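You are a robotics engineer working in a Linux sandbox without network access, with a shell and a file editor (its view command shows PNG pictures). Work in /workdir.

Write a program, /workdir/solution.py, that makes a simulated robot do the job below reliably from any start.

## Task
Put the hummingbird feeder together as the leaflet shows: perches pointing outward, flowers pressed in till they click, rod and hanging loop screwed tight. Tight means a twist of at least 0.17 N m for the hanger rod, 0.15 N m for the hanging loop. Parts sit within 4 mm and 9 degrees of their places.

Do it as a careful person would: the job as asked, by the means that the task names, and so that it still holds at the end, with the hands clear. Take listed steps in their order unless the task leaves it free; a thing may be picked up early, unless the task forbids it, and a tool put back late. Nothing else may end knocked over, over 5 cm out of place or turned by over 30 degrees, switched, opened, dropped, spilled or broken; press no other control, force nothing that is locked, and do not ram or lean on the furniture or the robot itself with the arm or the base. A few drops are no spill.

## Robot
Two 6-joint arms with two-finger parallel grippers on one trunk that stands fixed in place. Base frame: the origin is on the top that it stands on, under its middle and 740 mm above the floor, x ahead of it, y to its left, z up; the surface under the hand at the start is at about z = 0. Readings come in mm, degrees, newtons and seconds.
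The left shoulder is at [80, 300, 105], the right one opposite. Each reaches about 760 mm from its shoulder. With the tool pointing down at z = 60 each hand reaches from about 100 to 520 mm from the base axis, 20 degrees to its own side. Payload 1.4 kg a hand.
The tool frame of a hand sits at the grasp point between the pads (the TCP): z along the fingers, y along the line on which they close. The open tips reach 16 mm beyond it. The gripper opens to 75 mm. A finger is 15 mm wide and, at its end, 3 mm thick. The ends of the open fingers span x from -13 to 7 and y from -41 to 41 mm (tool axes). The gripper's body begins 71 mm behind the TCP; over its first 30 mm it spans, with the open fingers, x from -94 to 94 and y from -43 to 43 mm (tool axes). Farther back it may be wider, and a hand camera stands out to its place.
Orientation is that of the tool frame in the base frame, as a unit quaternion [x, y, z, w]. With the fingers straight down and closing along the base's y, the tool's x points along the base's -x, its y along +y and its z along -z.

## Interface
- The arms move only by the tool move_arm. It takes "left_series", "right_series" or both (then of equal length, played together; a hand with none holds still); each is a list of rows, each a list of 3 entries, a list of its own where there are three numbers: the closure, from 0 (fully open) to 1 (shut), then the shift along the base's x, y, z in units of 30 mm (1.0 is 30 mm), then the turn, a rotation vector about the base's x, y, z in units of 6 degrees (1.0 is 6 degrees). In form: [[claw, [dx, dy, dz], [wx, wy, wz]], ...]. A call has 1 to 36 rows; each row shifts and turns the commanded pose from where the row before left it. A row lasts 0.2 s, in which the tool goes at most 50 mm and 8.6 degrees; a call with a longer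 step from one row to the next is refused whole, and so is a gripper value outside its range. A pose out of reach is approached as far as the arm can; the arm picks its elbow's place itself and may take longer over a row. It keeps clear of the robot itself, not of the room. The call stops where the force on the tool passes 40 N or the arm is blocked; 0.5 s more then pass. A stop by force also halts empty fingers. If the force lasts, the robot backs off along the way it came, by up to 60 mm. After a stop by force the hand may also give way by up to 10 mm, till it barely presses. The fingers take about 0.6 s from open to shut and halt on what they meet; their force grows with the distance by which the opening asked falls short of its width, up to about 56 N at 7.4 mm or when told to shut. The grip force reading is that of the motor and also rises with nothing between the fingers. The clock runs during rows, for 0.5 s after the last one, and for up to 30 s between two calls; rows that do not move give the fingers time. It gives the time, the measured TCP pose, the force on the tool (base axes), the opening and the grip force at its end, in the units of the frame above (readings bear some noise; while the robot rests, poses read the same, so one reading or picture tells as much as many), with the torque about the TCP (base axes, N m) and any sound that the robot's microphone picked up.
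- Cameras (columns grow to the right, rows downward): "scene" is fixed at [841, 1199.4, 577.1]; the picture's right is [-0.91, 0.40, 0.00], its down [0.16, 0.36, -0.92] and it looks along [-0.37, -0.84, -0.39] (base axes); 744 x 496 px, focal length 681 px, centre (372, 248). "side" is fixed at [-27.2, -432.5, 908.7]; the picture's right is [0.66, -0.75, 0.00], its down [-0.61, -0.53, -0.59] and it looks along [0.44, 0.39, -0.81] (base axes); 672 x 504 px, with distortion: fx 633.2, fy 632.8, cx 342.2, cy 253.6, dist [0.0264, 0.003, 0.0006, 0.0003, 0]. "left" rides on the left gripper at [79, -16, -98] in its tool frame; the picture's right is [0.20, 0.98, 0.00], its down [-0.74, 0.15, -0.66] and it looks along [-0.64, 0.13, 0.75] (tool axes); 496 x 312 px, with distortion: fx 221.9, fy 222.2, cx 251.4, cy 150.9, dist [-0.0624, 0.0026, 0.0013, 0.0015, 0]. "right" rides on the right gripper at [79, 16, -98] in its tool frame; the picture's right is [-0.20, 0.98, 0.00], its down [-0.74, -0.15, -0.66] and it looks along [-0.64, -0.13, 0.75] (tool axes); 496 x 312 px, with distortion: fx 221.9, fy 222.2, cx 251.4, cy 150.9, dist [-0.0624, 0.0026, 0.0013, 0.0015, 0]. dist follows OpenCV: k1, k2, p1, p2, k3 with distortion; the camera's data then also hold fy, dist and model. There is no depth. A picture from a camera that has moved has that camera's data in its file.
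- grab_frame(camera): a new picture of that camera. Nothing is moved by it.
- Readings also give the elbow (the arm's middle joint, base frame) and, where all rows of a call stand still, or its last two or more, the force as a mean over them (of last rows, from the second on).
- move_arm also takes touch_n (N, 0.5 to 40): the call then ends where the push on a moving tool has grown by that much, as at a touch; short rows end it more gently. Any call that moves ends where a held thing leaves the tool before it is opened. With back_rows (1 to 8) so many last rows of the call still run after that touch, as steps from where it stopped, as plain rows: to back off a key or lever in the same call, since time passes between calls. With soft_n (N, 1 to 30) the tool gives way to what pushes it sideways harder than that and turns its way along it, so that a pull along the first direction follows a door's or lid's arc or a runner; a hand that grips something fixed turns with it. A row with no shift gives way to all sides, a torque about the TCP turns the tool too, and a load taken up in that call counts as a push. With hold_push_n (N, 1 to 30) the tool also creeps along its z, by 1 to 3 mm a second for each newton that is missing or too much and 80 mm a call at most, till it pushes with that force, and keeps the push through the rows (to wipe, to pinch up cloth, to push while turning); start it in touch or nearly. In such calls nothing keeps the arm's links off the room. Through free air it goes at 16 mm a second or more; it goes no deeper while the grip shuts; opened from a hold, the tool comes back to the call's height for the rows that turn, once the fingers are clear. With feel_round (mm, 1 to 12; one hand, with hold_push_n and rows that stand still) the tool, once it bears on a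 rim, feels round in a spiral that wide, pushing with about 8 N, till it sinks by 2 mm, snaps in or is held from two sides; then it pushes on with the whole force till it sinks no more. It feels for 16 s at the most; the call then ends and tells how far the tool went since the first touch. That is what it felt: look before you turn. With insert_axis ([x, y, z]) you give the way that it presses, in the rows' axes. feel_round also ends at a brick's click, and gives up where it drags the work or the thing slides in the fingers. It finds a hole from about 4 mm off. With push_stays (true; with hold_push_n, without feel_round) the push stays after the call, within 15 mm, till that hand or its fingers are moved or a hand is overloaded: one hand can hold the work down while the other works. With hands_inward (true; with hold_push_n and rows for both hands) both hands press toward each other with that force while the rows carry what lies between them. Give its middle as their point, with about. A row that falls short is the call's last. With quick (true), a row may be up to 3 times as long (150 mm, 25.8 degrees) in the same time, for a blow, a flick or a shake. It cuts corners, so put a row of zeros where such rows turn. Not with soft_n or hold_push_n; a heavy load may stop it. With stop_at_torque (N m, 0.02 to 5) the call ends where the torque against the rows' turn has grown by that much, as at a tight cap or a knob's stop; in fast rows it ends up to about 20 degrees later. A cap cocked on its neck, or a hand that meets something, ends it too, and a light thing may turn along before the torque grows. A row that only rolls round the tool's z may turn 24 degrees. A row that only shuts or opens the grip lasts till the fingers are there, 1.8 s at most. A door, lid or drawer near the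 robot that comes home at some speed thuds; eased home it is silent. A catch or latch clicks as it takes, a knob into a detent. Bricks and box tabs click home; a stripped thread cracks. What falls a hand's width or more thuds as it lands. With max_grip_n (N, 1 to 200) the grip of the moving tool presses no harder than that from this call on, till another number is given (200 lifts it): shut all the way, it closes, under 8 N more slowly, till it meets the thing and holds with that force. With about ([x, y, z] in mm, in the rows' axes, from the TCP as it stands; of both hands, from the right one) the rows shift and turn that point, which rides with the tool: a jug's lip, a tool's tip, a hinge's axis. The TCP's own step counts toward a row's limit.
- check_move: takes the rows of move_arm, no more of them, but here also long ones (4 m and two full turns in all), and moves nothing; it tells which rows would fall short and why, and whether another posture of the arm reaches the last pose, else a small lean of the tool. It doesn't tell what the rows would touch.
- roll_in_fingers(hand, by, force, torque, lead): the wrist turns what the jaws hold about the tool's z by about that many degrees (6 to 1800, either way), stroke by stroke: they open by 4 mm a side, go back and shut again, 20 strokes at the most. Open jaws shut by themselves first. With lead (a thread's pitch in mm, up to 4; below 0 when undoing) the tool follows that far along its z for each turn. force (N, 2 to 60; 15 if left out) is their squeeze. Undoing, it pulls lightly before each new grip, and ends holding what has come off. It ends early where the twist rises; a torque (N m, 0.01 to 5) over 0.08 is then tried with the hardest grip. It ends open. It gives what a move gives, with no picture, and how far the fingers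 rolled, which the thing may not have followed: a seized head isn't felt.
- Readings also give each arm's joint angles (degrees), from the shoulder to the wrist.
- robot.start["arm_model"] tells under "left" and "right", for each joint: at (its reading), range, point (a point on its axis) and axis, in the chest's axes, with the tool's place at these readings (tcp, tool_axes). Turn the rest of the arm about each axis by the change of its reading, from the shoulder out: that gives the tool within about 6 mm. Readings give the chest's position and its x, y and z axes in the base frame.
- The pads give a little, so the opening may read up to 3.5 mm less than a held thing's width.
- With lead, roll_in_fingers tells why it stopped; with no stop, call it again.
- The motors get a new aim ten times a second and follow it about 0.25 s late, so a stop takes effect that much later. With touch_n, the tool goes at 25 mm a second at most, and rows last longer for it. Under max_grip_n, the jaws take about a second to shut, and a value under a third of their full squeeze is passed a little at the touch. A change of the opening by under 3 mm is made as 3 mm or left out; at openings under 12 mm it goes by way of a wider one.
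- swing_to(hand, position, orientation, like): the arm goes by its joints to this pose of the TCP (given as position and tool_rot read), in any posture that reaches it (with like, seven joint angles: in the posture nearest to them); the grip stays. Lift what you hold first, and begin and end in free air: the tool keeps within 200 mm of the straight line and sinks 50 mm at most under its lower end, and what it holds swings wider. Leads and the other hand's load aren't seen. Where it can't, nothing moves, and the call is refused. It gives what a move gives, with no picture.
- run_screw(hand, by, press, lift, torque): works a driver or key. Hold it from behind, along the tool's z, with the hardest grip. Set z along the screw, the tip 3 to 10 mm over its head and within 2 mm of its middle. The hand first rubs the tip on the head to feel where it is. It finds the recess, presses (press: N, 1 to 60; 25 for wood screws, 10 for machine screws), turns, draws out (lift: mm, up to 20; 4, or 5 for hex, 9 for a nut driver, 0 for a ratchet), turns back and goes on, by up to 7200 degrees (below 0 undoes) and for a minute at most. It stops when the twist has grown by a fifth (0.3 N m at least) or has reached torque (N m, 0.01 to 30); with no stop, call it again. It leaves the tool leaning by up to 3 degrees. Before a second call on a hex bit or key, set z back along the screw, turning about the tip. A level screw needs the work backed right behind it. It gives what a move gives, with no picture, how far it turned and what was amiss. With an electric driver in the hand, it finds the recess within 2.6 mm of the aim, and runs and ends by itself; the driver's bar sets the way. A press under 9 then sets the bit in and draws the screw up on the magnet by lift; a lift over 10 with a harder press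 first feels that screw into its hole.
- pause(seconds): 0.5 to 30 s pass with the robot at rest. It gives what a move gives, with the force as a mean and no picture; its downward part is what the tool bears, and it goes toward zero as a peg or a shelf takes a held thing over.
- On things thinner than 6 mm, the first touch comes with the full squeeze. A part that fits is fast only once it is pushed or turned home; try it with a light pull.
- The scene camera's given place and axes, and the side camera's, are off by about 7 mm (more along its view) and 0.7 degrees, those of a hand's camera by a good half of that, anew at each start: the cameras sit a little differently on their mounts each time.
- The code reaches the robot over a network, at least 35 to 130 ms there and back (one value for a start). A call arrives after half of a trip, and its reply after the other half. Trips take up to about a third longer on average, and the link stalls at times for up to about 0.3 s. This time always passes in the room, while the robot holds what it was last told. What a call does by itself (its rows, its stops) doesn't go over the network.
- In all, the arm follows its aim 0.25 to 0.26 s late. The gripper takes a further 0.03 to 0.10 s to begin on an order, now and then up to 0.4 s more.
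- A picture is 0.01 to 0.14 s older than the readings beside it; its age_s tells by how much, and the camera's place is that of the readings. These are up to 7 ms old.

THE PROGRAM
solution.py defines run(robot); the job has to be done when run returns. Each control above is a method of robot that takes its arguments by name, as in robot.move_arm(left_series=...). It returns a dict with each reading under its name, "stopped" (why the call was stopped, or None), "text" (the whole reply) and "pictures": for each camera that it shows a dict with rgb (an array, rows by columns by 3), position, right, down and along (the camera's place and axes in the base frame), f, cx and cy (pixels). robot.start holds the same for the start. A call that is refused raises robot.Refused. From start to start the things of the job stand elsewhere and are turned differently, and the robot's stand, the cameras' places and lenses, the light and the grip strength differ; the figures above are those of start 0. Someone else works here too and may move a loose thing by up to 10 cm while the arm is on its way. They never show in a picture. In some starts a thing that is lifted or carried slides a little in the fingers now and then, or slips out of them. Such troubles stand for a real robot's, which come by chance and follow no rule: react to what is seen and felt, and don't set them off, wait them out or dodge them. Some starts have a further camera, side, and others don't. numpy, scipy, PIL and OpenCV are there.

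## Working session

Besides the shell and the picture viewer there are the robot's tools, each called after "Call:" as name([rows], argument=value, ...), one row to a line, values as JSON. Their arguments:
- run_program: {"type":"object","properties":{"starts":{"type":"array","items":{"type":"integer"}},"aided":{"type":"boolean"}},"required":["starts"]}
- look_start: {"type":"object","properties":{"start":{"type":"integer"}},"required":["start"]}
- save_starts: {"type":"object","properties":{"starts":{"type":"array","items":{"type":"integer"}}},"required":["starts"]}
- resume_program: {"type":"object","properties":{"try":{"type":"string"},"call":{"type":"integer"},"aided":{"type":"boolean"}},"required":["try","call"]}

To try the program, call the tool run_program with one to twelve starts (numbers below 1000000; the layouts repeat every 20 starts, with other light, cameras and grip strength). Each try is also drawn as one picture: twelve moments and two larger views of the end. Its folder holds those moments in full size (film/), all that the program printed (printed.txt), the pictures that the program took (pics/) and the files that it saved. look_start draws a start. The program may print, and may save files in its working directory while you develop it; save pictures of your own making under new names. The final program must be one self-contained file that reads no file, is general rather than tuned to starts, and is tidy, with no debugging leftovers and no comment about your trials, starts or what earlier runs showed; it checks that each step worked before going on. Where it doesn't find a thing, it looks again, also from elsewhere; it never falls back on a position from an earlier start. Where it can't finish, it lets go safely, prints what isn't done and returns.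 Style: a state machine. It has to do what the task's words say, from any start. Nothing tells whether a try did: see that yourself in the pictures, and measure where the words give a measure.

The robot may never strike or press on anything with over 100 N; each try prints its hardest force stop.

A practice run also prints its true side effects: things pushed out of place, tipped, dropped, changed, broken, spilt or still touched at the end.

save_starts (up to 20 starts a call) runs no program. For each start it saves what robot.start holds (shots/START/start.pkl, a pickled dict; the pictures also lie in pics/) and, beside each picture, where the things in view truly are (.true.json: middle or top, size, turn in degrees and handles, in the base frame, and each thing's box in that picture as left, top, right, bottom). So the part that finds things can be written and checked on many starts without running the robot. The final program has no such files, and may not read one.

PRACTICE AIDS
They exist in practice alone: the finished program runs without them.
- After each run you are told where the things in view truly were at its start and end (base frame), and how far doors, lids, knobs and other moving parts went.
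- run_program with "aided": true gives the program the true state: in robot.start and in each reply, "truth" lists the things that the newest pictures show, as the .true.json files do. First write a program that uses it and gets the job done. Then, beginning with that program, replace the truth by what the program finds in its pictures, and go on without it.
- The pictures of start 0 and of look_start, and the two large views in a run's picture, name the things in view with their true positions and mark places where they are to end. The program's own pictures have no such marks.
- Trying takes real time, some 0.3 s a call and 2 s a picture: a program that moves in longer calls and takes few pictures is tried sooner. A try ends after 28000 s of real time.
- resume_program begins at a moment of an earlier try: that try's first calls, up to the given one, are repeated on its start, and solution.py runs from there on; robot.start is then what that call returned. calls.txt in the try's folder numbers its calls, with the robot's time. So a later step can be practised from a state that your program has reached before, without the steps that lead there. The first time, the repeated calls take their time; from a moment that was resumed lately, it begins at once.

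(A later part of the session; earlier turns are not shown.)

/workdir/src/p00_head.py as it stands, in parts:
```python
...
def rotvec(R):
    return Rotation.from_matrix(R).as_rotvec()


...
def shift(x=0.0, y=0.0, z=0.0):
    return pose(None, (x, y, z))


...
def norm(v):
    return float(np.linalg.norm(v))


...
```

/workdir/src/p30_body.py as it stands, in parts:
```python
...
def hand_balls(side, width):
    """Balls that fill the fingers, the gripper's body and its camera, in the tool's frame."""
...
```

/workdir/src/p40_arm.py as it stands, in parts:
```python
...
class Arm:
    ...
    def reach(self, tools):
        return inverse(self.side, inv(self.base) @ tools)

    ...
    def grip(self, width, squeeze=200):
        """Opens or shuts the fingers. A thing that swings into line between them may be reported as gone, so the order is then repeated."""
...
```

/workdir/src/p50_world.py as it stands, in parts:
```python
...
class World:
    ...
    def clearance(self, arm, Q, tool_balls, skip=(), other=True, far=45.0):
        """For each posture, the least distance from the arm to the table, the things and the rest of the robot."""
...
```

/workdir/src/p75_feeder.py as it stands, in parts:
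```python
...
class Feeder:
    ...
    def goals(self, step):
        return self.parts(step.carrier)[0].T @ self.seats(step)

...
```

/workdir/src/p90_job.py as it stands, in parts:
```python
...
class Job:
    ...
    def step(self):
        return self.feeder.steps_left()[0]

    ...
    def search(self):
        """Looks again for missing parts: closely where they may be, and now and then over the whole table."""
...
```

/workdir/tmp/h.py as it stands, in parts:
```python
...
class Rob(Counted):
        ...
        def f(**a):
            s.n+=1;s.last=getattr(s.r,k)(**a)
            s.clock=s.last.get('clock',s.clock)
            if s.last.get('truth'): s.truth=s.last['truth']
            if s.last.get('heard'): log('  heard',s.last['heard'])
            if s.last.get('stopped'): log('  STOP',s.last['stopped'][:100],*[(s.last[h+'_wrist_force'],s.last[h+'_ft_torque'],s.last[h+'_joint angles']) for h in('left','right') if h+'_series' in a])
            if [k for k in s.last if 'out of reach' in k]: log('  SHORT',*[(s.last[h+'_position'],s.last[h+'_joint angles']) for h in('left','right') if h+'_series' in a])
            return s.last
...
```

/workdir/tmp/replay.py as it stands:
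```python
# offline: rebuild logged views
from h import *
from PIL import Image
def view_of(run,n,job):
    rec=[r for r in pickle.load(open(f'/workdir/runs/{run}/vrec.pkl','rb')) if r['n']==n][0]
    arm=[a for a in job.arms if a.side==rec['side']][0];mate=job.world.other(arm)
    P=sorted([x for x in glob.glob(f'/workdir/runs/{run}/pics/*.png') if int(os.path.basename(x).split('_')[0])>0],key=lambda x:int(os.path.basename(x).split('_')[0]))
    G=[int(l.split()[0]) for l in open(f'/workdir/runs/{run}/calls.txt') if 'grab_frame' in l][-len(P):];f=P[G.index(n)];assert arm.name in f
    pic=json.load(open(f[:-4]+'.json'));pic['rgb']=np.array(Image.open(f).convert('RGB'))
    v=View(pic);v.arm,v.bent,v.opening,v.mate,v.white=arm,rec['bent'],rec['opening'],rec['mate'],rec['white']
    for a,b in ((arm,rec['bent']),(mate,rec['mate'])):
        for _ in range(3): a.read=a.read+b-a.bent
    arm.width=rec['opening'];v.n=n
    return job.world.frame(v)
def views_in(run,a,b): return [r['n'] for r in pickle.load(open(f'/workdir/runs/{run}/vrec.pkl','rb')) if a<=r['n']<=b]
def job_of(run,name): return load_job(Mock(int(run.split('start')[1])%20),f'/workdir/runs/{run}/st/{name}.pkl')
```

Call:
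run_program(starts=[341,345,349,342,344,346], aided=true)

```text
start 341: the program ran to its end; ended at 1997 s after 934 calls; force stops 0; side effects: none; picture: runs/072_start341/film.png
truly, at the start (base frame, mm): feeder basin middle [325.0, -72.0, 34.0], turned 67.0 degrees; feeder cover middle [203.0, -449.0, 10.0], turned -150.0 degrees; bird perch middle [228.0, 289.0, 6.0], turned -80.0 degrees; bird perch middle [274.0, 398.0, 6.0], turned 45.0 degrees; bird perch middle [522.0, 197.0, 6.0], turned 1.0 degrees; bird perch middle [163.0, 100.0, 6.0], turned -171.0 degrees; ant moat middle [451.0, -491.0, 10.0], turned 80.0 degrees; feeding flower middle [529.0, 104.0, 11.0], turned 122.0 degrees; feeding flower middle [305.0, 122.0, 10.0], turned 5.0 degrees; feeding flower middle [528.0, -77.0, 11.0], turned -158.0 degrees; feeding flower middle [433.0, 323.0, 10.0], turned 93.0 degrees; hanger rod middle [470.0, -310.0, 66.0], turned -90.0 degrees; hanging loop middle [235.0, -253.0, 8.0], turned -92.0 degrees; leaflet middle [666.0, -94.0, 133.0], turned -92.0 degrees
truly, at the end (base frame, mm): feeder basin middle [250.0, -28.0, 34.0], turned 97.0 degrees; feeder cover middle [250.0, -28.0, 44.0], turned -84.0 degrees; bird perch middle [350.0, -16.0, 24.0], turned 7.0 degrees; bird perch middle [151.0, -41.0, 24.0], turned -173.0 degrees; bird perch middle [238.0, 71.0, 24.0], turned 97.0 degrees; bird perch middle [262.0, -128.0, 24.0], turned -83.0 degrees; ant moat middle [250.0, -28.0, 139.0], turned -179.0 degrees; feeding flower middle [300.0, -23.0, 40.0], turned 119.0 degrees; feeding flower middle [245.0, 21.0, 40.0], turned 67.0 degrees; feeding flower middle [256.0, -78.0, 40.0], turned -152.0 degrees; feeding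 flower middle [201.0, -34.0, 40.0], turned 12.0 degrees; hanger rod middle [250.0, -28.0, 107.0], turned -87.0 degrees; hanging loop middle [250.0, -28.0, 174.0], turned -178.0 degrees
perch 1 is on
perch 2 is on
line_up: the left arm was stopped: stopped in row 5 (left hand): the held thing left the tool; the commanded pose is now the measured one
perch 3 is on
perch 4 is on
cover 1 is on
flower 1 is on
flower 2 is on
grasp: the fingers did not close on the flower as they should
flower 3 is on
flower 4 is on
rod 1 is on
rod is tight, at about 0.45 N m
moat 1 is on
loop 1 is on
loop is tight, at about 0.44 N m
the feeder is together

start 345: the program ran to its end; ended at 2382 s after 1134 calls; force stops 0; side effects: none; picture: runs/072_start345/film.png
truly, at the start (base frame, mm): feeder basin middle [413.0, 41.0, 34.0], turned -87.0 degrees; feeder cover middle [196.0, -75.0, 10.0], turned 156.0 degrees; bird perch middle [173.0, 216.0, 6.0], turned -86.0 degrees; bird perch middle [487.0, 278.0, 6.0], turned 153.0 degrees; bird perch middle [255.0, 100.0, 6.0], turned 28.0 degrees; bird perch middle [304.0, 228.0, 15.0], turned 17.0 degrees; ant moat middle [429.0, -136.0, 10.0], turned -144.0 degrees; feeding flower middle [231.0, 169.0, 11.0], turned 93.0 degrees; feeding flower middle [434.0, 438.0, 11.0], turned 146.0 degrees; feeding flower middle [278.0, 337.0, 11.0], turned 141.0 degrees; feeding flower middle [275.0, 401.0, 11.0], turned 22.0 degrees; hanger rod middle [470.0, -210.0, 66.0], turned -90.0 degrees; hanging loop middle [402.0, -362.0, 8.0], turned 140.0 degrees; leaflet middle [668.0, 95.0, 133.0], turned -95.0 degrees
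truly, at the end (base frame, mm): feeder basin middle [329.0, 25.0, 34.0], turned -97.0 degrees; feeder cover middle [328.0, 24.0, 44.0], turned 173.0 degrees; bird perch middle [317.0, -75.0, 24.0], turned -97.0 degrees; bird perch middle [229.0, 37.0, 24.0], turned 173.0 degrees; bird perch middle [428.0, 13.0, 24.0], turned -7.0 degrees; bird perch middle [341.0, 124.0, 24.0], turned 83.0 degrees; ant moat middle [329.0, 25.0, 139.0], turned -138.0 degrees; feeding flower middle [322.0, -25.0, 40.0], turned 81.0 degrees; feeding flower middle [378.0, 18.0, 40.0], turned 92.0 degrees; feeding flower middle [279.0, 30.0, 40.0], turned 137.0 degrees; feeding flower middle [334.0, 74.0, 40.0], turned 9.0 degrees; hanger rod middle [329.0, 25.0, 107.0], turned -81.0 degrees; hanging loop middle [146.0, -32.0, 7.0], turned 176.0 degrees
approach: the basin is not as it was seen
perch 1 is on
perch 2 is on
perch 3 is on
perch 4 is on
cover 1 is on
flower 1 is on
flower 2 is on
flower 3 is on
flower 4 is on
rod 1 is on
rod is tight, at about 0.41 N m
moat 1 is on
push_home: the loop is not seen well in the fingers
not done: loop

start 349: the program ran to its end; ended at 1879 s after 907 calls; force stops 0; side effects: none; picture: runs/072_start349/film.png
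truly, at the start (base frame, mm): feeder basin middle [377.0, 90.0, 34.0], turned 89.0 degrees; feeder cover middle [173.0, -69.0, 10.0], turned -95.0 degrees; bird perch middle [373.0, 220.0, 6.0], turned -90.0 degrees; bird perch middle [504.0, 294.0, 6.0], turned 101.0 degrees; bird perch middle [249.0, 360.0, 6.0], turned 50.0 degrees; bird perch middle [416.0, 610.0, 6.0], turned -6.0 degrees; ant moat middle [436.0, -209.0, 19.0], turned 89.0 degrees; feeding flower middle [266.0, 508.0, 11.0], turned 95.0 degrees; feeding flower middle [511.0, 481.0, 11.0], turned 64.0 degrees; feeding flower middle [513.0, 408.0, 11.0], turned -173.0 degrees; feeding flower middle [308.0, 237.0, 11.0], turned -174.0 degrees; hanger rod middle [470.0, -110.0, 66.0], turned -90.0 degrees; hanging loop middle [518.0, -240.0, 8.0], turned -114.0 degrees
truly, at the end (base frame, mm): feeder basin middle [319.0, 22.0, 34.0], turned 74.0 degrees; feeder cover middle [319.0, 21.0, 44.0], turned -106.0 degrees; bird perch middle [291.0, -75.0, 24.0], turned -106.0 degrees; bird perch middle [348.0, 118.0, 24.0], turned 74.0 degrees; bird perch middle [416.0, -6.0, 24.0], turned -16.0 degrees; bird perch middle [223.0, 50.0, 24.0], turned 164.0 degrees; ant moat middle [320.0, 21.0, 139.0], turned 29.0 degrees; feeding flower middle [333.0, 69.0, 40.0], turned 70.0 degrees; feeding flower middle [367.0, 7.0, 40.0], turned 39.0 degrees; feeding flower middle [305.0, -27.0, 40.0], turned 170.0 degrees; feeding flower middle [271.0, 35.0, 40.0], turned -176.0 degrees; hanger rod middle [319.0, 22.0, 107.0], turned -104.0 degrees; hanging loop middle [320.0, 22.0, 174.0], turned 37.0 degrees
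perch 1 is on
perch 2 is on
perch 3 is on
perch 4 is on
cover 1 is on
flower 1 is on
flower 2 is on
flower 3 is on
flower 4 is on
rod 1 is on
rod is tight, at about 0.39 N m
moat 1 is on
grasp: the right arm was stopped: stopped in row 8 (right hand): the held thing left the tool; the commanded pose is now the measured one
loop 1 is on
loop is tight, at about 0.42 N m
the feeder is together

start 342: the program ran to its end; ended at 1716 s after 786 calls; force stops 1, the hardest at 40 N; side effects: none; picture: runs/072_start342/film.png
truly, at the start (base frame, mm): feeder basin middle [208.0, -33.0, 34.0], turned 5.0 degrees; feeder cover middle [218.0, -325.0, 10.0], turned 163.0 degrees; bird perch middle [119.0, 124.0, 6.0], turned -77.0 degrees; bird perch middle [386.0, 364.0, 15.0], turned -78.0 degrees; bird perch middle [213.0, 309.0, 6.0], turned 79.0 degrees; bird perch middle [241.0, 408.0, 6.0], turned -162.0 degrees; ant moat middle [457.0, -468.0, 10.0], turned -112.0 degrees; feeding flower middle [459.0, 81.0, 11.0], turned -107.0 degrees; feeding flower middle [428.0, 306.0, 11.0], turned -18.0 degrees; feeding flower middle [424.0, -9.0, 11.0], turned -142.0 degrees; feeding flower middle [437.0, -87.0, 11.0], turned -159.0 degrees; hanger rod middle [420.0, -260.0, 66.0], turned -90.0 degrees; hanging loop middle [354.0, -272.0, 8.0], turned -83.0 degrees; leaflet middle [626.0, -65.0, 133.0], turned -88.0 degrees
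truly, at the end (base frame, mm): feeder basin middle [266.0, -4.0, 34.0], turned 33.0 degrees; feeder cover middle [266.0, -3.0, 44.0], turned -148.0 degrees; bird perch middle [320.0, -88.0, 24.0], turned -57.0 degrees; bird perch middle [181.0, -58.0, 24.0], turned -147.0 degrees; bird perch middle [350.0, 50.0, 24.0], turned 33.0 degrees; bird perch middle [211.0, 80.0, 24.0], turned 123.0 degrees; ant moat middle [266.0, -5.0, 139.0], turned -67.0 degrees; feeding flower middle [292.0, -45.0, 40.0], turned -141.0 degrees; feeding flower middle [239.0, 39.0, 40.0], turned -58.0 degrees; feeding flower middle [308.0, 24.0, 40.0], turned -145.0 degrees; feeding flower middle [223.0, -30.0, 40.0], turned -157.0 degrees; hanger rod middle [266.0, -4.0, 107.0], turned -79.0 degrees; hanging loop middle [265.0, -4.0, 174.0], turned 157.0 degrees
perch 1 is on
perch 2 is on
perch 3 is on
perch 4 is on
cover 1 is on
flower 1 is on
flower 2 is on
flower 3 is on
flower 4 is on
rod 1 is on
rod is tight, at about 0.40 N m
enter: the right arm was stopped: stopped in row 6 (right hand): the force on the tool passed its limit at 40 N (the readings are from after the stop); the commanded pose is now the measured one
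moat 1 is on
loop 1 is on
loop is tight, at about 0.42 N m
the feeder is together

start 344: the program ran to its end; ended at 1948 s after 908 calls; force stops 0; side effects: none; picture: runs/072_start344/film.png
truly, at the start (base frame, mm): feeder basin middle [324.0, -87.0, 34.0], turned 7.0 degrees; feeder cover middle [202.0, -304.0, 10.0], turned 90.0 degrees; bird perch middle [503.0, 67.0, 6.0], turned -151.0 degrees; bird perch middle [264.0, 358.0, 6.0], turned 180.0 degrees; bird perch middle [490.0, -7.0, 6.0], turned 98.0 degrees; bird perch middle [299.0, 132.0, 6.0], turned -35.0 degrees; ant moat middle [505.0, -196.0, 10.0], turned -24.0 degrees; feeding flower middle [525.0, 198.0, 11.0], turned 73.0 degrees; feeding flower middle [482.0, 150.0, 10.0], turned 69.0 degrees; feeding flower middle [503.0, 277.0, 11.0], turned 158.0 degrees; feeding flower middle [503.0, -122.0, 11.0], turned 173.0 degrees; hanger rod middle [470.0, -310.0, 66.0], turned -90.0 degrees; hanging loop middle [535.0, -457.0, 8.0], turned -141.0 degrees; leaflet middle [655.0, -160.0, 133.0], turned -91.0 degrees
truly, at the end (base frame, mm): feeder basin middle [249.0, -20.0, 34.0], turned 7.0 degrees; feeder cover middle [249.0, -20.0, 44.0], turned -171.0 degrees; bird perch middle [150.0, -32.0, 24.0], turned -173.0 degrees; bird perch middle [349.0, -8.0, 24.0], turned 7.0 degrees; bird perch middle [237.0, 80.0, 24.0], turned 97.0 degrees; bird perch middle [261.0, -119.0, 24.0], turned -83.0 degrees; ant moat middle [249.0, -20.0, 139.0], turned 2.0 degrees; feeding flower middle [299.0, -12.0, 40.0], turned 34.0 degrees; feeding flower middle [200.0, -27.0, 40.0], turned 20.0 degrees; feeding flower middle [242.0, 30.0, 40.0], turned 108.0 degrees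; feeding flower middle [257.0, -69.0, 40.0], turned -162.0 degrees; hanger rod middle [249.0, -20.0, 107.0], turned -79.0 degrees; hanging loop middle [249.0, -20.0, 174.0], turned 180.0 degrees
line_up: the left arm was stopped: stopped in row 5 (left hand): the held thing left the tool; the commanded pose is now the measured one
perch 1 is on
perch 2 is on
perch 3 is on
perch 4 is on
cover 1 is on
flower 1 is on
flower 2 is on
flower 3 is on
flower 4 is on
rod 1 is on
rod is tight, at about 0.40 N m
moat 1 is on
grasp: the loop is not as it was seen
loop 1 is on
loop is tight, at about 0.38 N m
the feeder is together

start 346: the program ran to its end; ended at 1568 s after 719 calls; force stops 0; side effects: none; picture: runs/072_start346/film.png
truly, at the start (base frame, mm): feeder basin middle [300.0, -100.0, 34.0], turned -179.0 degrees; feeder cover middle [298.0, -327.0, 10.0], turned 166.0 degrees; bird perch middle [161.0, 143.0, 6.0], turned -176.0 degrees; bird perch middle [290.0, 375.0, 6.0], turned 138.0 degrees; bird perch middle [488.0, 157.0, 6.0], turned 40.0 degrees; bird perch middle [286.0, 261.0, 6.0], turned 100.0 degrees; ant moat middle [502.0, -250.0, 10.0], turned 60.0 degrees; feeding flower middle [485.0, 4.0, 11.0], turned 46.0 degrees; feeding flower middle [401.0, 48.0, 11.0], turned -66.0 degrees; feeding flower middle [497.0, 304.0, 11.0], turned -63.0 degrees; feeding flower middle [310.0, 87.0, 11.0], turned -53.0 degrees; hanger rod middle [470.0, -310.0, 66.0], turned -90.0 degrees; hanging loop middle [546.0, -397.0, 8.0], turned -120.0 degrees; leaflet middle [658.0, 2.0, 133.0], turned -89.0 degrees
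truly, at the end (base frame, mm): feeder basin middle [240.0, -36.0, 34.0], turned -169.0 degrees; feeder cover middle [240.0, -36.0, 44.0], turned -166.0 degrees; bird perch middle [260.0, -134.0, 24.0], turned -79.0 degrees; bird perch middle [142.0, -56.0, 24.0], turned -169.0 degrees; bird perch middle [220.0, 62.0, 24.0], turned 101.0 degrees; bird perch middle [339.0, -16.0, 24.0], turned 11.0 degrees; ant moat middle [240.0, -36.0, 139.0], turned 76.0 degrees; feeding flower middle [252.0, -84.0, 40.0], turned 71.0 degrees; feeding flower middle [192.0, -48.0, 40.0], turned -74.0 degrees; feeding flower middle [289.0, -24.0, 40.0], turned -74.0 degrees; feeding flower middle [228.0, 13.0, 40.0], turned -58.0 degrees; hanger rod middle [240.0, -36.0, 107.0], turned -75.0 degrees; hanging loop middle [240.0, -36.0, 174.0], turned 174.0 degrees
perch 1 is on
perch 2 is on
perch 3 is on
perch 4 is on
cover 1 is on
flower 1 is on
flower 2 is on
flower 3 is on
flower 4 is on
rod 1 is on
rod is tight, at about 0.40 N m
moat 1 is on
loop 1 is on
loop is tight, at about 0.40 N m
the feeder is together
```

```bash
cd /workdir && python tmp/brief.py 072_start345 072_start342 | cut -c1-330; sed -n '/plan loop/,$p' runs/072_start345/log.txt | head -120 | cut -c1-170
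```

```text
== 072_start345

70 basin l lay w14 c7.8 t14/14: !!(the basin is not as it was seen @70) R FF
83 basin l lay w14 c7.9 t15/15:
104 perch l mount w13.3 c2.4 t14/22: Lh[10.1] p3=3.8
127 perch l mount w13.3 c2.7 t29/7: Lh[9.5] p3=1.1
152 perch l mount w13.3 c2.8 t21/14: Lhh[16.0]hh[10.4] p3=2.2
199 perch l lay w8 c38.4 t45/56: S
226 perch l lay w13.3 c5.9 t1/0: S
252 perch l mount w13.3 c3.2 t25/15: Lh[9.3] p3=3.4
276 cover l mount w33.5 c1.3 t14/14: Lhhh[9.3] p3=2.4
309 flower l mount w30 c1.2 t7/7: Lh[5.1] p3=2.6 p9=2.5 p16=2.4 p5=6.2]h <snap> P10
346 flower l mount w30 c1.2 t7/7: Lh[3.8] p3=2.0 p9=2.0 p16=1.9 p5=]h <snap> P10
381 flower l mount w30 c1.7 t14/14: Lhh[6.4] p3=1.7 p9=1.5 p16=1.3 p5=7.3]h <snap> P10
421 flower l mount w30 c1.8 t7/7: Lhh[6.8] p3=2.1 <snap> p9=1.4 p5=7.3]
448 rod r mount w5.5 c2.3 t22/22: Lh[2.2] p3=0.2 Tssssssssssssssssssssssssssssssssssssssssssssssssss| 176:-0.02 171:0.02 166:0.38 161:0.40 155:0.47 {rod-basin 17 loop-rod 219 basin -96}
743 moat r mount w49.4 c2.4 t22/22: LWhh[22.4] p3=0.2
775 loop r lay w19.7 c14.7 t6/9: S
801 loop l mount w19.7 c7.2 t42/60: L S
829 loop l mount w19.7 c7.1 t42/60: L S
858 loop l mount w19.7 c7.7 t44/60: L S
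886 loop l mount w19.7 c7.6 t43/60: L S
913 loop l mount w19.7 c7.6 t43/60: L S
943 loop l mount w19.7 c7.9 t44/60: L S
972 loop l mount w19.7 c7.6 t43/60: L S
1001 loop l mount w19.7 c7.5 t43/60: L S
1030 loop r mount w19.7 c19.7 t28/74: LWh[-0.5] p3=-0.3 !!(the loop is not seen well in the fingers @1052) R S
1077 loop l mount w19.7 c7.9 t45/57: L S
1106 loop l mount w19.7 c6.9 t41/57: L L R end call 1134 t 2382 cpu 117 wall 2583 mem 482
== 072_start342

70 basin l lay w14 c2.8 t15/15:
91 perch l mount w13.3 c1.4 t0/0: Lh[9.9] p3=-0.0
115 perch r mount w13.3 c2.1 t21/15: Lhh[10.5] p3=2.1
142 perch l mount w13.3 c2.4 t24/15:
146 perch l mount w13.3 c2.5 t22/15: Lhh[14.8]~9.0 p3=0.5
176 perch l lay w13.3 c5.5 t11/7: S
202 perch l mount w13.3 c2.8 t30/7: Lh[10.0] p3=3.0
226 cover r mount w33.5 c1.2 t15/14: Lhh[11.7] p3=2.3
253 flower l mount w30 c1.3 t7/7: Lh[3.7] p3=0.9 <snap> p9=-0.2 p5=5.7]
279 flower r mount w30 c1.7 t14/14: Lh[4.1] p3=2.1 p9=1.5 <snap> p16=1.2 p5=5.2]
304 flower l mount w30 c2.0 t15/15: L S
331 flower r mount w30 c1.3 t7/7: Lhh[4.6] p3=1.4 <snap> p9=0.4 p5=]
361 flower r mount w30 c2.2 t14/14: Lhh[5.1] p3=2.5 p9=2.4 p16=2.9 p5=6.1]h P10 <snap> P16
405 rod r mount w5.5 c1.6 t22/22: Lhhh[1.2] p3=1.6 Tssssssssssssssssssssssssssssssssss| 180:0.01 175:0.02| {rod-basin 268 loop-rod 336 basin 33}
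618 moat r mount w49.4 c1.8 t22/22: LWh !!(the right arm was stopped: stopped in row 6 (right hand): the force on the tool passed its @635) R LWh[21.6] p3=-0.1
674 loop r mount w19.7 c7.6 t42/60:
679 loop r mount w19.7 c7.8 t42/60: LWh[3.8] p3=0.3 Tsssssss| T 10:-0.02 4:0.03 -1:0.29 -7:0.32 -12:0.36 -18:0.39 -24:0.48 {rod-basin 248 loop-rod 236 basin 33} I end call 786 t 1716 cpu 77 wall 2108 mem 481
  plan loop [ 402. -363.    8.] [ 0.19  0.97 -0.17] right lay w 19.7 cost 14.7 tilts 6 9 to [146. -84.  14.]
approach call 775 t 1498
   grip 75 -> 73.1 g 0.0
    fit loop v[779] s 0.96 seen 328 d [ 0.7 -0.1 -0.8 -3.3 -0.8 -0.3]
grasp call 779 t 1513
   grip 32 -> 31.7 g 0.1
   line err [-2.1  0.4 -0.6] F [-0.  -0.7  1.2] 
    fit loop v[782, 779] s 0.98 seen 631 d [-1.7 -1.   1.7 -0.3  0.5 -0.2]
   line err [-2.7 -0.  -0.6] F [-0.4 -0.2  1.2] 
   grip 0 -> 19.1 g 35.7
   line err [-2.5  0.4  0.5] F [ 0.1 -0.1 -2.3] 
    fit loop v[786] s 0.91 seen 172 d [-0.1  0.4  2.4 -4.6 -5.3  0.9]
lay_down call 786 t 1523
    fit loop v[788] s 0.94 seen 172 d [-0.3 -0.4  0.3 -0.5  0.8  0.5]
   line err [-1.9 -1.4  0.3] F [-0.3 -0.5  2.2] 
   nod to 0.0 at 1.8 F [-0.4 -1.2  2.4] 
   grip 44 -> 43.9 g 0.1
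  truth [145.0, -60.0, 7.0] 173.0 103 mine [144.6 -59.6   9. ] 
stand_back call 792 t 1539
   grip 75 -> 74.9 g 0.1
   grip 75 -> 74.9 g 0.0
search call 795 t 1548
take_stock call 801 t 1563
  stock [] leads []
choose_part call 801 t 1563
  plan loop [143. -60.   7.] [-0.05  0.98 -0.21] left mount w 19.7 cost 7.2 tilts 42 60 to [327.  26. 153.]
approach call 801 t 1563
   grip 75 -> 74.9 g 0.0
    fit loop v[806] s 0.84 seen 201 d [ 0.4  0.9  1.1 -0.9  0.4 -0.9]
grasp call 806 t 1581
   grip 32 -> 31.7 g 0.0
   line err [ 2.5 -5.7  2.6] F [-0.2 -0.4  1.3] 
    fit loop v[809, 806] s 0.85 seen 674 d [ 0.1  0.5  0.4  0.3  0.9 -1. ]
   line err [ 0.6 -6.7  1.6] F [-0.4  0.1  1.4] 
   nod to 11.5 at 11.0 F [-1.4  3.3  0.6] 
   grip 0 -> 19.1 g 32.8
   line err [-0.2 -4.  -1.8] F [ 1.  -2.6 -0.6] 
    fit loop v[814] s 0.84 seen 430 d [-1.1  1.   1.3  1.4  3.7  2.4]
line_up call 814 t 1593
lay_down call 814 t 1593
    fit loop v[816] s 0.91 seen 448 d [ 0.   0.1  0.1  0.3  0.5 -0.1]
   line err [ 1.8 -5.7  0.9] F [0.7 0.8 2. ] 
   nod to 0.0 at 3.0 F [-0.6  2.7  1.4] 
   grip 44 -> 43.2 g 0.0
  truth [150.0, -57.0, 8.0] 172.0 101 mine [149.  -55.   11.1] 
stand_back call 820 t 1604
   grip 75 -> 74.9 g 0.0
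   grip 75 -> 74.9 g 0.1
search call 823 t 1614
take_stock call 829 t 1630
  stock [] leads []
choose_part call 829 t 1630
  plan loop [149. -57.   8.] [ 0.15  0.97 -0.2 ] left mount w 19.7 cost 7.1 tilts 42 60 to [327.  26. 153.]
approach call 829 t 1630
   grip 75 -> 74.9 g 0.1
    fit loop v[834] s 0.90 seen 262 d [-0.   1.2  2.2  1.3 -0.5 -0.5]
grasp call 834 t 1650
   grip 32 -> 31.7 g 0.1
   line err [ 1.6 -6.2  1.6] F [ 0.6 -0.3  1.7] 
    fit loop v[837, 834] s 0.77 seen 752 d [ 0.4 -0.7  0.5 -1.4 -0.4  1.6]
   line err [ 2.5 -6.1  5.5] F [ 1.1 -1.3  0.1] 
   nod to 11.0 at 13.3 F [-1.   2.7  1.1] 
   grip 0 -> 19.4 g 32.4
   line err [ 1.9 -2.8 -1.9] F [ 1.7 -2.1 -0.5] 
    fit loop v[842] s 0.93 seen 439 d [-2.6  1.8  1.8 -0.3 -3.7  8.4]
line_up call 842 t 1662
lay_down call 842 t 1662
    fit loop v[844] s 0.94 seen 444 d [-0.2 -0.4 -0.2 -0.7 -0.6  0.4]
   line err [ 1.  -4.5  0.1] F [-0.3 -0.1  0.8] 
   nod to 0.0 at 1.6 F [-1.7  2.2  0.1] 
   grip 36 -> 36.0 g 0.1
  truth [147.0, -54.0, 7.0] 171.0 103 mine [147.4 -52.3   9.7] 
stand_back call 848 t 1674
   grip 75 -> 74.9 g 0.1
   grip 75 -> 74.9 g 0.0
search call 852 t 1686
take_stock call 858 t 1698
  stock [] leads []
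choose_part call 858 t 1698
  plan loop [146. -54.   8.] [-0.02  0.97 -0.25] left mount w 19.7 cost 7.7 tilts 44 60 to [327.  26. 153.]
approach call 858 t 1698
   grip 75 -> 74.9 g 0.1
    fit loop v[862] s 0.91 seen 153 d [-0.3  0.9  1.3  0.3 -0.3  1.7]
grasp call 862 t 1714
   grip 32 -> 31.7 g 0.0
   line err [ 2.6 -6.7  3.2] F [0.3 0.2 1.1] 
    fit loop v[865, 862] s 0.82 seen 619 d [ 0.4  1.   0.3  1.2 -0.4 -0.1]
   line err [ 2.9 -5.4  4.2] F [0.1 0.6 1.6] 
   nod to 11.3 at 12.5 F [-1.1  2.4 -0. ] 
   grip 0 -> 19.1 g 33.3
   line err [ 1.3  1.  -6.4] F [ 0.9 -1.2 -1.2] 
    fit loop v[870] s 0.83 seen 440 d [-0.6  1.9  1.8  1.5  2.2  1.4]
line_up call 870 t 1726
lay_down call 870 t 1726
    fit loop v[872] s 0.87 seen 438 d [-0.1 -0.4 -0.2 -0.2 -0.1 -0.1]
   line err [-0.1 -0.8  1.7] F [0.8 0.5 6.2] 
   nod to 0.0 at 3.6 F [-1.   3.6  4.5] 
   grip 36 -> 36.0 g 0.1
  truth [145.0, 45.0, 7.0] 142.0 103 mine [144.   43.4  15. ] 
stand_back call 876 t 1740
   grip 75 -> 74.9 g 0.1
   grip 75 -> 74.9 g 0.1
search call 880 t 1752
take_stock call 886 t 1773
  stock [] leads []
choose_part call 886 t 1773
  plan loop [144.  46.   8.] [-0.05  0.97 -0.24] left mount w 19.7 cost 7.6 tilts 43 60 to [327.  26. 153.]
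approach call 886 t 1773
   grip 75 -> 74.9 g 0.2
    fit loop v[889] s 0.97 seen 220 d [ 0.4  0.1  0.6 -2.5 -3.2  0.7]
grasp call 889 t 1780
   grip 32 -> 31.3 g 0.2
   line err [ 1.6 -3.9  0.6] F [ 1.3 -0.7  0.6] 
    fit loop v[892, 889] s 0.91 seen 662 d [-0.1 -0.8 -0.3  1.   2.1 -1.2]
   line err [ 1.  -2.6  0.6] F [-1.   0.8  2.2] 
   grip 0 -> 18.7 g 33.1
   line err [-0.4 -2.  -0.1] F [-0.5 -0.2 -1.9] 
    fit loop v[896] s 0.92 seen 415 d [ 1.2  2.1  0.8  3.7  1.5 -0.1]
line_up call 896 t 1790
lay_down call 896 t 1790
```

```bash
cd /workdir/tmp && ls ../runs/072_start345/st | sort -n | tail -60 | tr '\n' ' '; cat > t3.py <<'E'
from replay import *
for nm in ('814_line_up','842_line_up','870_line_up','896_line_up'):
    job=job_of('072_start345',nm);W=job.world;f=job.feeder;step=job.step;m=job.move;arm=m.arm
    print(nm,'hold dev',(inv(m.tool)@inv(arm.hold))[:3,3].round(1),(rotvec((inv(m.tool)@inv(arm.hold))[:3,:3])/DEG).round(1), 'planned',(inv(arm.hold)@np.r_[0,0,0,1])[:3].round(1),m.tool[:3,3].round(1))
    for tag,tool in(('plan',m.tool),('true',inv(arm.hold))):
        tools=shift(z=2*(tag=='true'))@f.goals(step)@tool
        room=np.minimum(arm.room(arm.reach(tools)),arm.room(arm.reach(shift(z=step.rise)@tools)))
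        ok=room>-3
        cl=np.min([W.clearance(arm,arm.reach(shift(z=z)@tools[ok]),hand_balls(arm.side,m.grip.width+8),[arm.load],False,12) for z in(0,4,12,22)],0)
        print('  ',tag,'room',room[ok].round(),'clear',cl.round(1),'lean',(np.arccos(-tools[ok][:,2,2])/DEG).round()[:1])
E
python t3.py; sed -n '/^line_up call 10[34]/,/^recover/p' ../runs/072_start345/log.txt | cut -c1-170; sed -n '/plan moat/,/^check_part/p' ../runs/072_start342/log.txt | cut -c1-260
```

```text
880_search.pkl 886_approach.pkl 886_choose_part.pkl 889_grasp.pkl 896_lay_down.pkl 896_line_up.pkl 902_stand_back.pkl 906_search.pkl 913_approach.pkl 913_choose_part.pkl 919_grasp.pkl 927_lay_down.pkl 927_line_up.pkl 933_stand_back.pkl 937_search.pkl 943_approach.pkl 943_choose_part.pkl 948_grasp.pkl 956_lay_down.pkl 956_line_up.pkl 962_stand_back.pkl 965_search.pkl 972_approach.pkl 972_choose_part.pkl 978_grasp.pkl 986_lay_down.pkl 986_line_up.pkl 992_stand_back.pkl 995_search.pkl 1001_approach.pkl 1001_choose_part.pkl 1006_grasp.pkl 1014_lay_down.pkl 1014_line_up.pkl 1021_stand_back.pkl 1024_search.pkl 1030_approach.pkl 1030_choose_part.pkl 1033_grasp.pkl 1041_line_up.pkl 1046_enter.pkl 1052_push_home.pkl 1055_recover.pkl 1060_lay_down.pkl 1067_stand_back.pkl 1070_search.pkl 1077_approach.pkl 1077_choose_part.pkl 1081_grasp.pkl 1089_lay_down.pkl 1089_line_up.pkl 1095_stand_back.pkl 1098_search.pkl 1106_approach.pkl 1106_choose_part.pkl 1112_grasp.pkl 1120_line_up.pkl 1123_lay_down.pkl 1123_line_up.pkl 1129_recover.pkl 814_line_up hold dev [-7.9 -0.2  8.6] [0.7 2.9 3.3] planned [0.2 3.8 1.3] [ 0.   7.3 12.4]
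   plan room [-0. 14.  7. 21.] clear [1.1 1.1 1.1 1.1] lean [60.]
   true room [-1. 10.  9. 25.] clear [-7.8 -7.8 -7.8 -7.8] lean [63.]
842_line_up hold dev [-11.2   0.6   7.4] [9.4 3.7 3.3] planned [-0.6  6.5 -1.1] [ 0.   7.3 12.4]
   plan room [-0. 14.  7. 21.] clear [1.1 1.1 1.1 1.1] lean [60.]
   true room [20. 14. 15.] clear [-9.8 -9.8 -9.8] lean [64.]
870_line_up hold dev [-6.6  0.2  6.6] [0.7 1.7 1.8] planned [-0.2  4.8  3.4] [ 0.   7.3 12.4]
   plan room [-0. 14.  7. 21.] clear [1.1 1.1 1.1 1.1] lean [60.]
   true room [-1. 12.  8. 26.] clear [-5.3 -5.3 -5.3 -5.3] lean [62.]
896_line_up hold dev [-2.6 -0.2  2.9] [-2.4 -0.1  2. ] planned [0.2 6.1 8.7] [ 0.   7.3 12.4]
   plan room [-0. 14.  7. 21.] clear [1.1 1.1 1.1 1.1] lean [60.]
   true room [ 5.  8. 13. 16.] clear [-0.8 -0.8 -0.8 -0.8] lean [60.]
line_up call 1041 t 2146
    fit asm v[1043] s 0.72 seen 434 d [ 0.8 -0.3  0.7  0.   1.8  1.8]
    fit loop v[1043] s 0.68 seen 228 d [ 1.4  1.3  0.6 -1.2 -0.3  2. ]
    fit loop v[1043] s 0.69 seen 243 d [2.2 0.1 0.4 1.7 2.2 4.3]
    fit loop v[1043] s 0.51 seen 244 d [ 7.1  3.4  5.4 -1.   3.8  1.3]
    fit loop v[1043] s 0.64 seen 237 d [-1.7 -1.3 -4.9  6.  -5.4  1.4]
    fit loop v[1043] s 0.33 seen 237 d [ 2.8  1.5  1.5 -6.1 11.6  3.1]
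    fit loop v[1043] s 0.30 seen 176 d [ 1.5  1.4  0.8  1.3 -0.1  2. ]
   rel [ 1.8  2.4 20.2] [0.1 3.7 0.1] miss [-1.4  1.6]
    fit asm v[1045] s 0.75 seen 441 d [ 1.   0.9  1.   0.3 -0.2  0.7]
    fit loop v[1045] s 0.70 seen 232 d [-0.6 -0.7 -0.4  0.4  0.7  0.4]
    fit loop v[1045] s 0.69 seen 229 d [-0.1 -1.3 -0.7  2.3  2.2  0.2]
    fit loop v[1045] s 0.46 seen 234 d [5.4 3.8 5.4 1.1 5.7 9.5]
    fit loop v[1045] s 0.58 seen 235 d [-0.5 -0.6 -2.5  4.2 -4.5 -4.9]
    fit loop v[1045] s 0.41 seen 220 d [ 2.1  1.2  0.6 -5.3  7.8 -0.6]
    fit loop v[1045] s 0.28 seen 112 d [ 0.7  0.  -1.8 -2.6  4.6 -0.7]
    fit asm v[1046] s 0.77 seen 1328 d [-2.3 -1.3 -0.5  0.2 -1.5 -2.9]
    fit loop v[1046] s 0.86 seen 160 d [ 1.  -1.1 -2.1  3.5  2.2  2.1]
   cross [-2.8 -1.8 -0.8] sights [0.9 0.4 0.3] [ 0.4 -0.4 -0.8]
   rel [ 1.6  0.4 20. ] [ 0.6  3.4 -0.3] miss [0.2 2.6]
enter call 1046 t 2161
   hover miss [0.1 0.5] n 1049  h 9.0
    fit asm v[1050] s 0.75 seen 425 d [ 1.   0.9  0.1 -0.6  0.6  0.2]
    fit loop v[1050] s 0.66 seen 227 d [-0.1 -0.2  0.1 -0.5  0.2 -0.8]
    fit loop v[1050] s 0.74 seen 211 d [ 0.7 -0.3 -1.2  0.8  1.5 -1.7]
    fit loop v[1050] s 0.53 seen 229 d [ 6.5  1.9  3.9  0.   0.6 10.9]
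    fit loop v[1050] s 0.51 seen 224 d [ 4.6  0.7 -0.2  4.  -3.4 -4.6]
    fit loop v[1050] s 0.28 seen 220 d [ 2.7  1.6  0.7 -7.3  7.7  0.5]
    fit loop v[1050] s 0.45 seen 92 d [ 4.1  2.1 -0.6 -3.5  6.2  1.2]
    fit asm v[1051] s 0.81 seen 1281 d [ 0.5 -0.1  0.5  0.8 -2.  -2.9]
    fit loop v[1051] s 0.85 seen 163 d [-0.  -0.3 -0.5  3.5  2.   3.4]
   cross [-1.9 -1.4 -0.5] sights [0.9 0.4 0.3] [ 0.4 -0.4 -0.8]
   rel [-0.   0.2  9.4] [-0.6  0.6 -0.9] miss [0.3 0. ]
   nod to 154.2 at 152.5 F [-2.6 -2.8  0.6]  h -0.5
push_home call 1052 t 2171
   line err [ 0.3 -0.4 -0.4] F [-2.8 -2.2 -0.2]  h -0.4
   press 3 F [-2.8 -2.   3. ]  h -0.3
    fit asm v[1055] s 0.73 seen 443 d [4.3 2.3 0.8 0.1 0.2 0.3]
    fit loop v[1055] s 0.38 seen 187 d [ 2.3  2.   2.2 -0.1 -3.6  0.5]
    fit loop v[1055] s 0.45 seen 185 d [ 8.2  3.8  4.1  2.5 -4.  -1.7]
    fit loop v[1055] s 0.37 seen 243 d [ 8.4  4.4  6.5  1.1  4.1 10.7]
    fit loop v[1055] s 0.50 seen 223 d [ 1.2  0.3 -1.6  5.5 -2.  -2.4]
    fit loop v[1055] s 0.35 seen 230 d [ 8.9  4.   7.4 -6.4 11.   0.9]
    fit loop v[1055] s 0.13 seen 105 d [ 6.8  2.3  3.1 -1.8  5.6  0. ]
  TROUBLE the loop is not seen well in the fingers
recover call 1055 t 2174
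  plan moat [ 455. -468.   10.] [0. 0. 1.] right mount w 49.4 cost 1.8 tilts 22 22 to [265.  -3. 129.]
approach call 618 t 1314
   grip 75 -> 74.7 g 0.0
    fit moat v[622] s 0.84 seen 254 d [ 0.   0.1 -0.7  0.6 -0.8  2.5]
grasp call 622 t 1326
   grip 61 -> 61.8 g 0.0
   line err [-6.8 -1.2 -6.5] F [-0.4 -0.   1.2] 
    fit moat v[625, 622] s 0.80 seen 522 d [ 1.3 -1.1 -0.7  0.3 -1.7 -1.8]
   line err [-1.6 -3.7 -0.6] F [-1.7  0.2  0.7] 
   grip 0 -> 48.8 g 41.3
   line err [-6.7 -0.7 -3.7] F [ 0.2 -0.5 -1.9] 
    fit moat v[629] s 0.92 seen 252 d [-2.4  0.8  0.   0.5  1.3 -0.1]
line_up call 629 t 1336
    fit asm v[631] s 0.86 seen 811 d [ 1.5 -1.1  0.  -0.1  0.2 -0.2]
    fit moat v[631] s 0.88 seen 249 d [-0.   0.2 -0.   0.5  0.2 -1.1]
   rel [-3.5  3.7 39.7] [-0.1  0.2  0.1] miss [-3.9 -0.4]
    fit asm v[634] s 0.81 seen 749 d [ 0.1  0.4  0.5  0.1 -0.   0. ]
    fit moat v[634] s 0.85 seen 250 d [ 0.   0.1 -0.   0.3  0.1  1. ]
    fit asm v[635] s 0.84 seen 1357 d [-1.5  1.1 -4.   0.5 -0.2 -0. ]
    fit moat v[635] s 0.78 seen 132 d [-0.1 -0.1 -0.6  0.  -0.7  0.5]
   cross [-1.2 -1.   1. ] sights [ 0.6  0.5 -0.6] [ 0.2 -0.8 -0.5]
   rel [-2.2  3.  38.1] [-0.   0.2  0.6] miss [-2.9  0.1]
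enter call 635 t 1352
   hover miss [-0.3 -1.3] n 644  h 30.7
    fit asm v[645] s 0.83 seen 863 d [-0.1  1.4 -1.8 -0.1 -0.  -0.1]
    fit moat v[645] s 0.82 seen 243 d [ 0.   0.   0.1  0.2  0.1 -1.7]
    fit asm v[646] s 0.81 seen 1301 d [ 0.3  0.7 -2.2  0.5 -0.1  0.3]
    fit moat v[646] s 0.81 seen 118 d [-0.1 -0.  -0.1 -0.8 -0.1 -0.4]
   cross [-0.7 -0.5  0.5] sights [ 0.6  0.5 -0.6] [ 0.2 -0.8 -0.6]
   rel [-1.5 -1.5 32.1] [ 0.1 -0.2 -0.8] miss [ 0.7 -2.1]
  STOP stopped in row 6 (right hand): the force on the tool passed its limit at 40 N (the readings are from ([-0.7, 0.1, 0.9], [0.0, -0.02, -0.04], [54.1, 4.8, 0.0, 87.4, 63.6, 90.2, 5.7])
  TROUBLE the right arm was stopped: stopped in row 6 (right hand): the force on the tool passed its limit at 40 N (the readings are from after the stop); the commanded pose is now the measured one
recover call 647 t 1374
   press -0.0 F [ 1.5  0.6 -1.9] 
   press -0.0 F [0.7 1.  2.3] 
line_up call 652 t 1382
    fit asm v[656] s 0.80 seen 732 d [ 1.7  0.2 -0.1 -0.2  0.3 -0. ]
    fit moat v[656] s 0.88 seen 250 d [-0.1 -0.1  0.2  0.1 -0.2  1.5]
   rel [-5.5  1.  47.6] [-0.2  0.1  0.6] miss [-1.2 -2.1]
    fit asm v[659] s 0.78 seen 780 d [ 0.3  0.  -0.2  0.2 -0.4 -0.2]
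    fit moat v[659] s 0.92 seen 243 d [ 0.2  0.2 -0.1  0.2  0.   1.2]
    fit asm v[660] s 0.82 seen 1405 d [-0.   1.9 -2.2  0.4 -0.1  0.5]
    fit moat v[660] s 0.71 seen 105 d [-0.2 -1.4 -0.6 -1.  -1.9 -0.4]
   cross [-0.9 -0.7  0.8] sights [ 0.6  0.5 -0.6] [ 0.3 -0.7 -0.6]
   rel [-3.8  0.2 47. ] [0.1 0.4 1.5] miss [-0.1 -1.2]
enter call 660 t 1403
   hover miss [-0.5  0.5] n 665  h 31.6
    fit asm v[666] s 0.83 seen 757 d [-0.1  1.  -0.6 -0.   0.2  0.2]
    fit moat v[666] s 0.83 seen 242 d [ 0.1  0.1  0.1  0.1  0.  -0.5]
    fit asm v[667] s 0.82 seen 1435 d [ 0.6  0.9 -1.4  0.4 -0.2  0.4]
    fit moat v[667] s 0.81 seen 86 d [ 0.8 -0.9 -0.4 -0.8 -0.5  0.2]
   cross [-1.1 -0.6  0.6] sights [ 0.6  0.5 -0.6] [ 0.3 -0.7 -0.6]
   rel [ 0.5 -0.4 31.6] [-0.   0.2 -0.3] miss [0.6 0.1]
   nod to 154.9 at 151.5 F [-0.3 -0.8  0.2]  h 21.6
push_home call 668 t 1417
   line err [-0.8 -0.9  0.2] F [1.6 2.2 1.5]  h 0.2
   press 3 F [0.4 0.7 4. ]  h -0.1
   press 0 F [-0.1 -0.   0. ] 
   grip 73 -> 72.9 g 0.1
check_part call 673 t 1427
```

```bash
cd /workdir/tmp && cat > t4.py <<'E'
import glob,re,numpy as np
R=[]
for f in sorted(glob.glob('/workdir/runs/0[5-7]*/log.txt')):
    run=f.split('/')[-2]
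    if int(run[:3]) not in(52,53,58,59,60,69,72): continue
    st=None;stop={'l':0,'r':0};E=[];plan=None
    for l in open(f):
        w=l.split()
        if not w: continue
        if w[0]=='plan':
            m=re.search(r'plan (\w+) \[([^\]]*)\].*(left|right) (mount|lay) w ([\d.]+) cost ([\d.inf]+) tilts (\d+) (\d+)',l);plan=m
        elif l[0]!=' ' and len(w)>2 and w[1]=='call':
            st=w[0];E=[];call=w[2]
            if st=='recover': stop={'l':0,'r':0}
        elif w[0]=='STOP': stop['l' if 'left hand' in l else 'r']+=1
        elif w[0]=='line' and st=='grasp':
            E.append(np.array(re.search(r'\[([^\]]*)\]',l)[1].split(),float))
            if len(E)==2: R.append((run,call,plan[1],plan[3][0],stop[plan[3][0]],int(plan[7]),np.array(plan[2].split(),float),E[0],E[1]))
A=np.array([r[7] for r in R]);B=np.array([r[8] for r in R]);S=np.array([r[4]>0 for r in R])
print(len(R))
for nm,k in(('no stop',~S),('after stop',S)):
    print(nm,k.sum(),'rms first',np.sqrt((A[k]**2).mean(0)).round(2),'second',np.sqrt((B[k]**2).mean(0)).round(2),'slope',((A[k]*B[k]).sum(0)/(A[k]**2).sum(0)).round(2),'resid',np.sqrt(((B[k]-.8*A[k])**2).mean(0)).round(2))
for r in sorted(R,key=lambda r:-np.linalg.norm(r[7]))[:40]: print(*r)
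E
python t4.py
```

```text
693
no stop 625 rms first [1.2  1.2  1.54] second [1.21 1.26 1.81] slope [0.61 0.77 0.63] resid [0.99 0.85 1.55]
after stop 68 rms first [1.91 1.64 2.84] second [2.1  1.74 2.43] slope [0.91 0.95 0.6 ] resid [1.2  0.82 1.82]
072_start345 1081 loop l 0 45 [146. -58.   8.] [ 5.9 -0.8  9. ] [ 2.5 -2.9 10.1]
072_start349 376 flower l 0 22 [510. 480.  10.] [3.7 1.2 9. ] [3.7 1.1 2.3]
072_start342 622 moat r 2 22 [ 455. -468.   10.] [-6.8 -1.2 -6.5] [-1.6 -3.7 -0.6]
072_start345 948 loop l 0 44 [145. -49.   8.] [ 3.6 -6.3  5.3] [ 2.3 -5.2  4.7]
053_start36 753 loop r 1 20 [ 560. -284.    8.] [-3.4 -2.1 -7.7] [-6.5 -2.4 -1. ]
053_start36 74 basin r 0 14 [415.   6.  34.] [-3.  -0.4 -7.6] [-0.8  0.7 -0.5]
058_start60 685 moat r 1 9 [ 503. -378.   15.] [-2.6  1.7  7.4] [-2.7  1.7  2.9]
072_start341 484 flower l 0 22 [528. 104.  10.] [-0.9 -5.6  5.6] [ 0.6 -5.4  6.4]
072_start345 978 loop l 0 43 [146. -49.   8.] [ 1.3 -5.4  5.7] [ 0.1 -6.1  6.6]
072_start345 1006 loop l 0 43 [145. -43.   8.] [ 3.1 -6.1  4. ] [ 2.8 -5.   5.3]
072_start345 862 loop l 0 44 [146. -54.   8.] [ 2.6 -6.7  3.2] [ 2.9 -5.4  4.2]
072_start341 507 flower l 0 22 [529. 102.  10.] [-0.5 -3.4  7. ] [-0.2 -3.7  7.6]
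052_start63 719 moat r 1 22 [ 529. -479.   10.] [ 1.8 -3.2  6.7] [ 1.9 -3.9  4.2]
072_start345 919 loop l 0 43 [146. -48.   8.] [ 2.5 -4.6  5.3] [ 0.  -6.1  4.9]
072_start345 1112 loop l 0 41 [147. -38.   8.] [ 0.2 -1.1  7. ] [ 4.9 -1.4  8.3]
072_start345 806 loop l 0 42 [143. -60.   7.] [ 2.5 -5.7  2.6] [ 0.6 -6.7  1.6]
072_start345 834 loop l 0 42 [149. -57.   8.] [ 1.6 -6.2  1.6] [ 2.5 -6.1  5.5]
069_start323 768 moat r 1 22 [ 529. -478.   10.] [ 0.1 -2.2  5.6] [ 0.3 -1.2  2.3]
053_start98 707 loop r 1 21 [ 554. -391.    8.] [-0.5 -1.9  5.6] [-0.3 -1.   5.1]
059_start210 321 flower l 0 22 [434. 420.  10.] [ 4.4 -3.5  1.6] [ 4.  -2.7  1.7]
059_start210 145 perch l 0 22 [422. 480.   5.] [ 4.6 -3.1  1.8] [ 2.9 -2.7  2.3]
072_start346 623 loop r 3 41 [ 546. -396.    8.] [1.1 0.5 5.6] [1.5 0.2 4.4]
072_start345 424 flower l 0 7 [436. 439.  10.] [-4.4  3.5  0.7] [-3.2  3.7  0.5]
053_start36 713 moat r 1 22 [ 545. -386.   10.] [-1.8  2.4 -4.8] [-3.4  2.8 -3. ]
072_start346 593 moat r 3 22 [ 501. -250.   10.] [1.4 0.8 5.4] [1.2 0.9 6.5]
059_start211 1045 loop r 0 30 [ 287. -377.   24.] [-2.2  2.7 -4. ] [-2.3  2.5  1.9]
060_start226 601 moat r 2 22 [ 500. -250.   10.] [2.3 0.8 4.6] [2.5 0.8 4.5]
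058_start43 697 moat r 1 30 [ 530. -478.   10.] [1.4 4.2 2.3] [1.  3.2 2.9]
059_start211 104 perch l 0 1 [441. 219.   6.] [-1.3  1.9 -4.4] [-0.9  2.   1.4]
069_start328 717 moat r 1 24 [ 427. -198.   16.] [ 4.4 -0.3  2.2] [ 3.5 -0.2  4. ]
060_start224 720 loop r 1 40 [ 536. -459.    8.] [ 2.6 -1.   3.9] [ 1.6 -1.1  5.6]
052_start42 713 moat r 0 7 [ 456. -468.   10.] [-1.6  0.  -4.5] [-2.2 -0.2 -1.1]
069_start338 713 loop r 7 18 [ 553. -393.    8.] [ 1.5 -0.9  4.2] [ 0.  -1.3  2.9]
072_start341 365 flower l 0 22 [431. 323.  10.] [-1.9  3.1 -2.7] [-0.9  3.1  5.1]
060_start222 576 moat r 1 22 [ 457. -468.   10.] [ 1.4 -4.1  1.3] [ 1.9 -3.7  1.6]
072_start349 311 flower l 0 14 [267. 508.  10.] [ 4.2 -1.3 -0.9] [ 3.5 -1.7 -0.6]
072_start349 755 loop r 1 39 [ 517. -239.    8.] [ 1.7 -0.2  4. ] [3.  0.2 3.2]
058_start125 73 basin l 0 14 [413.  41.  34.] [-1.   1.3 -4. ] [0.1 1.4 1.5]
058_start78 631 loop r 1 19 [ 554. -392.    9.] [ 1.5 -0.9  3.9] [ 2.2 -0.4  3.2]
072_start345 889 loop l 0 43 [144.  46.   8.] [ 1.6 -3.9  0.6] [ 1.  -2.6  0.6]
```

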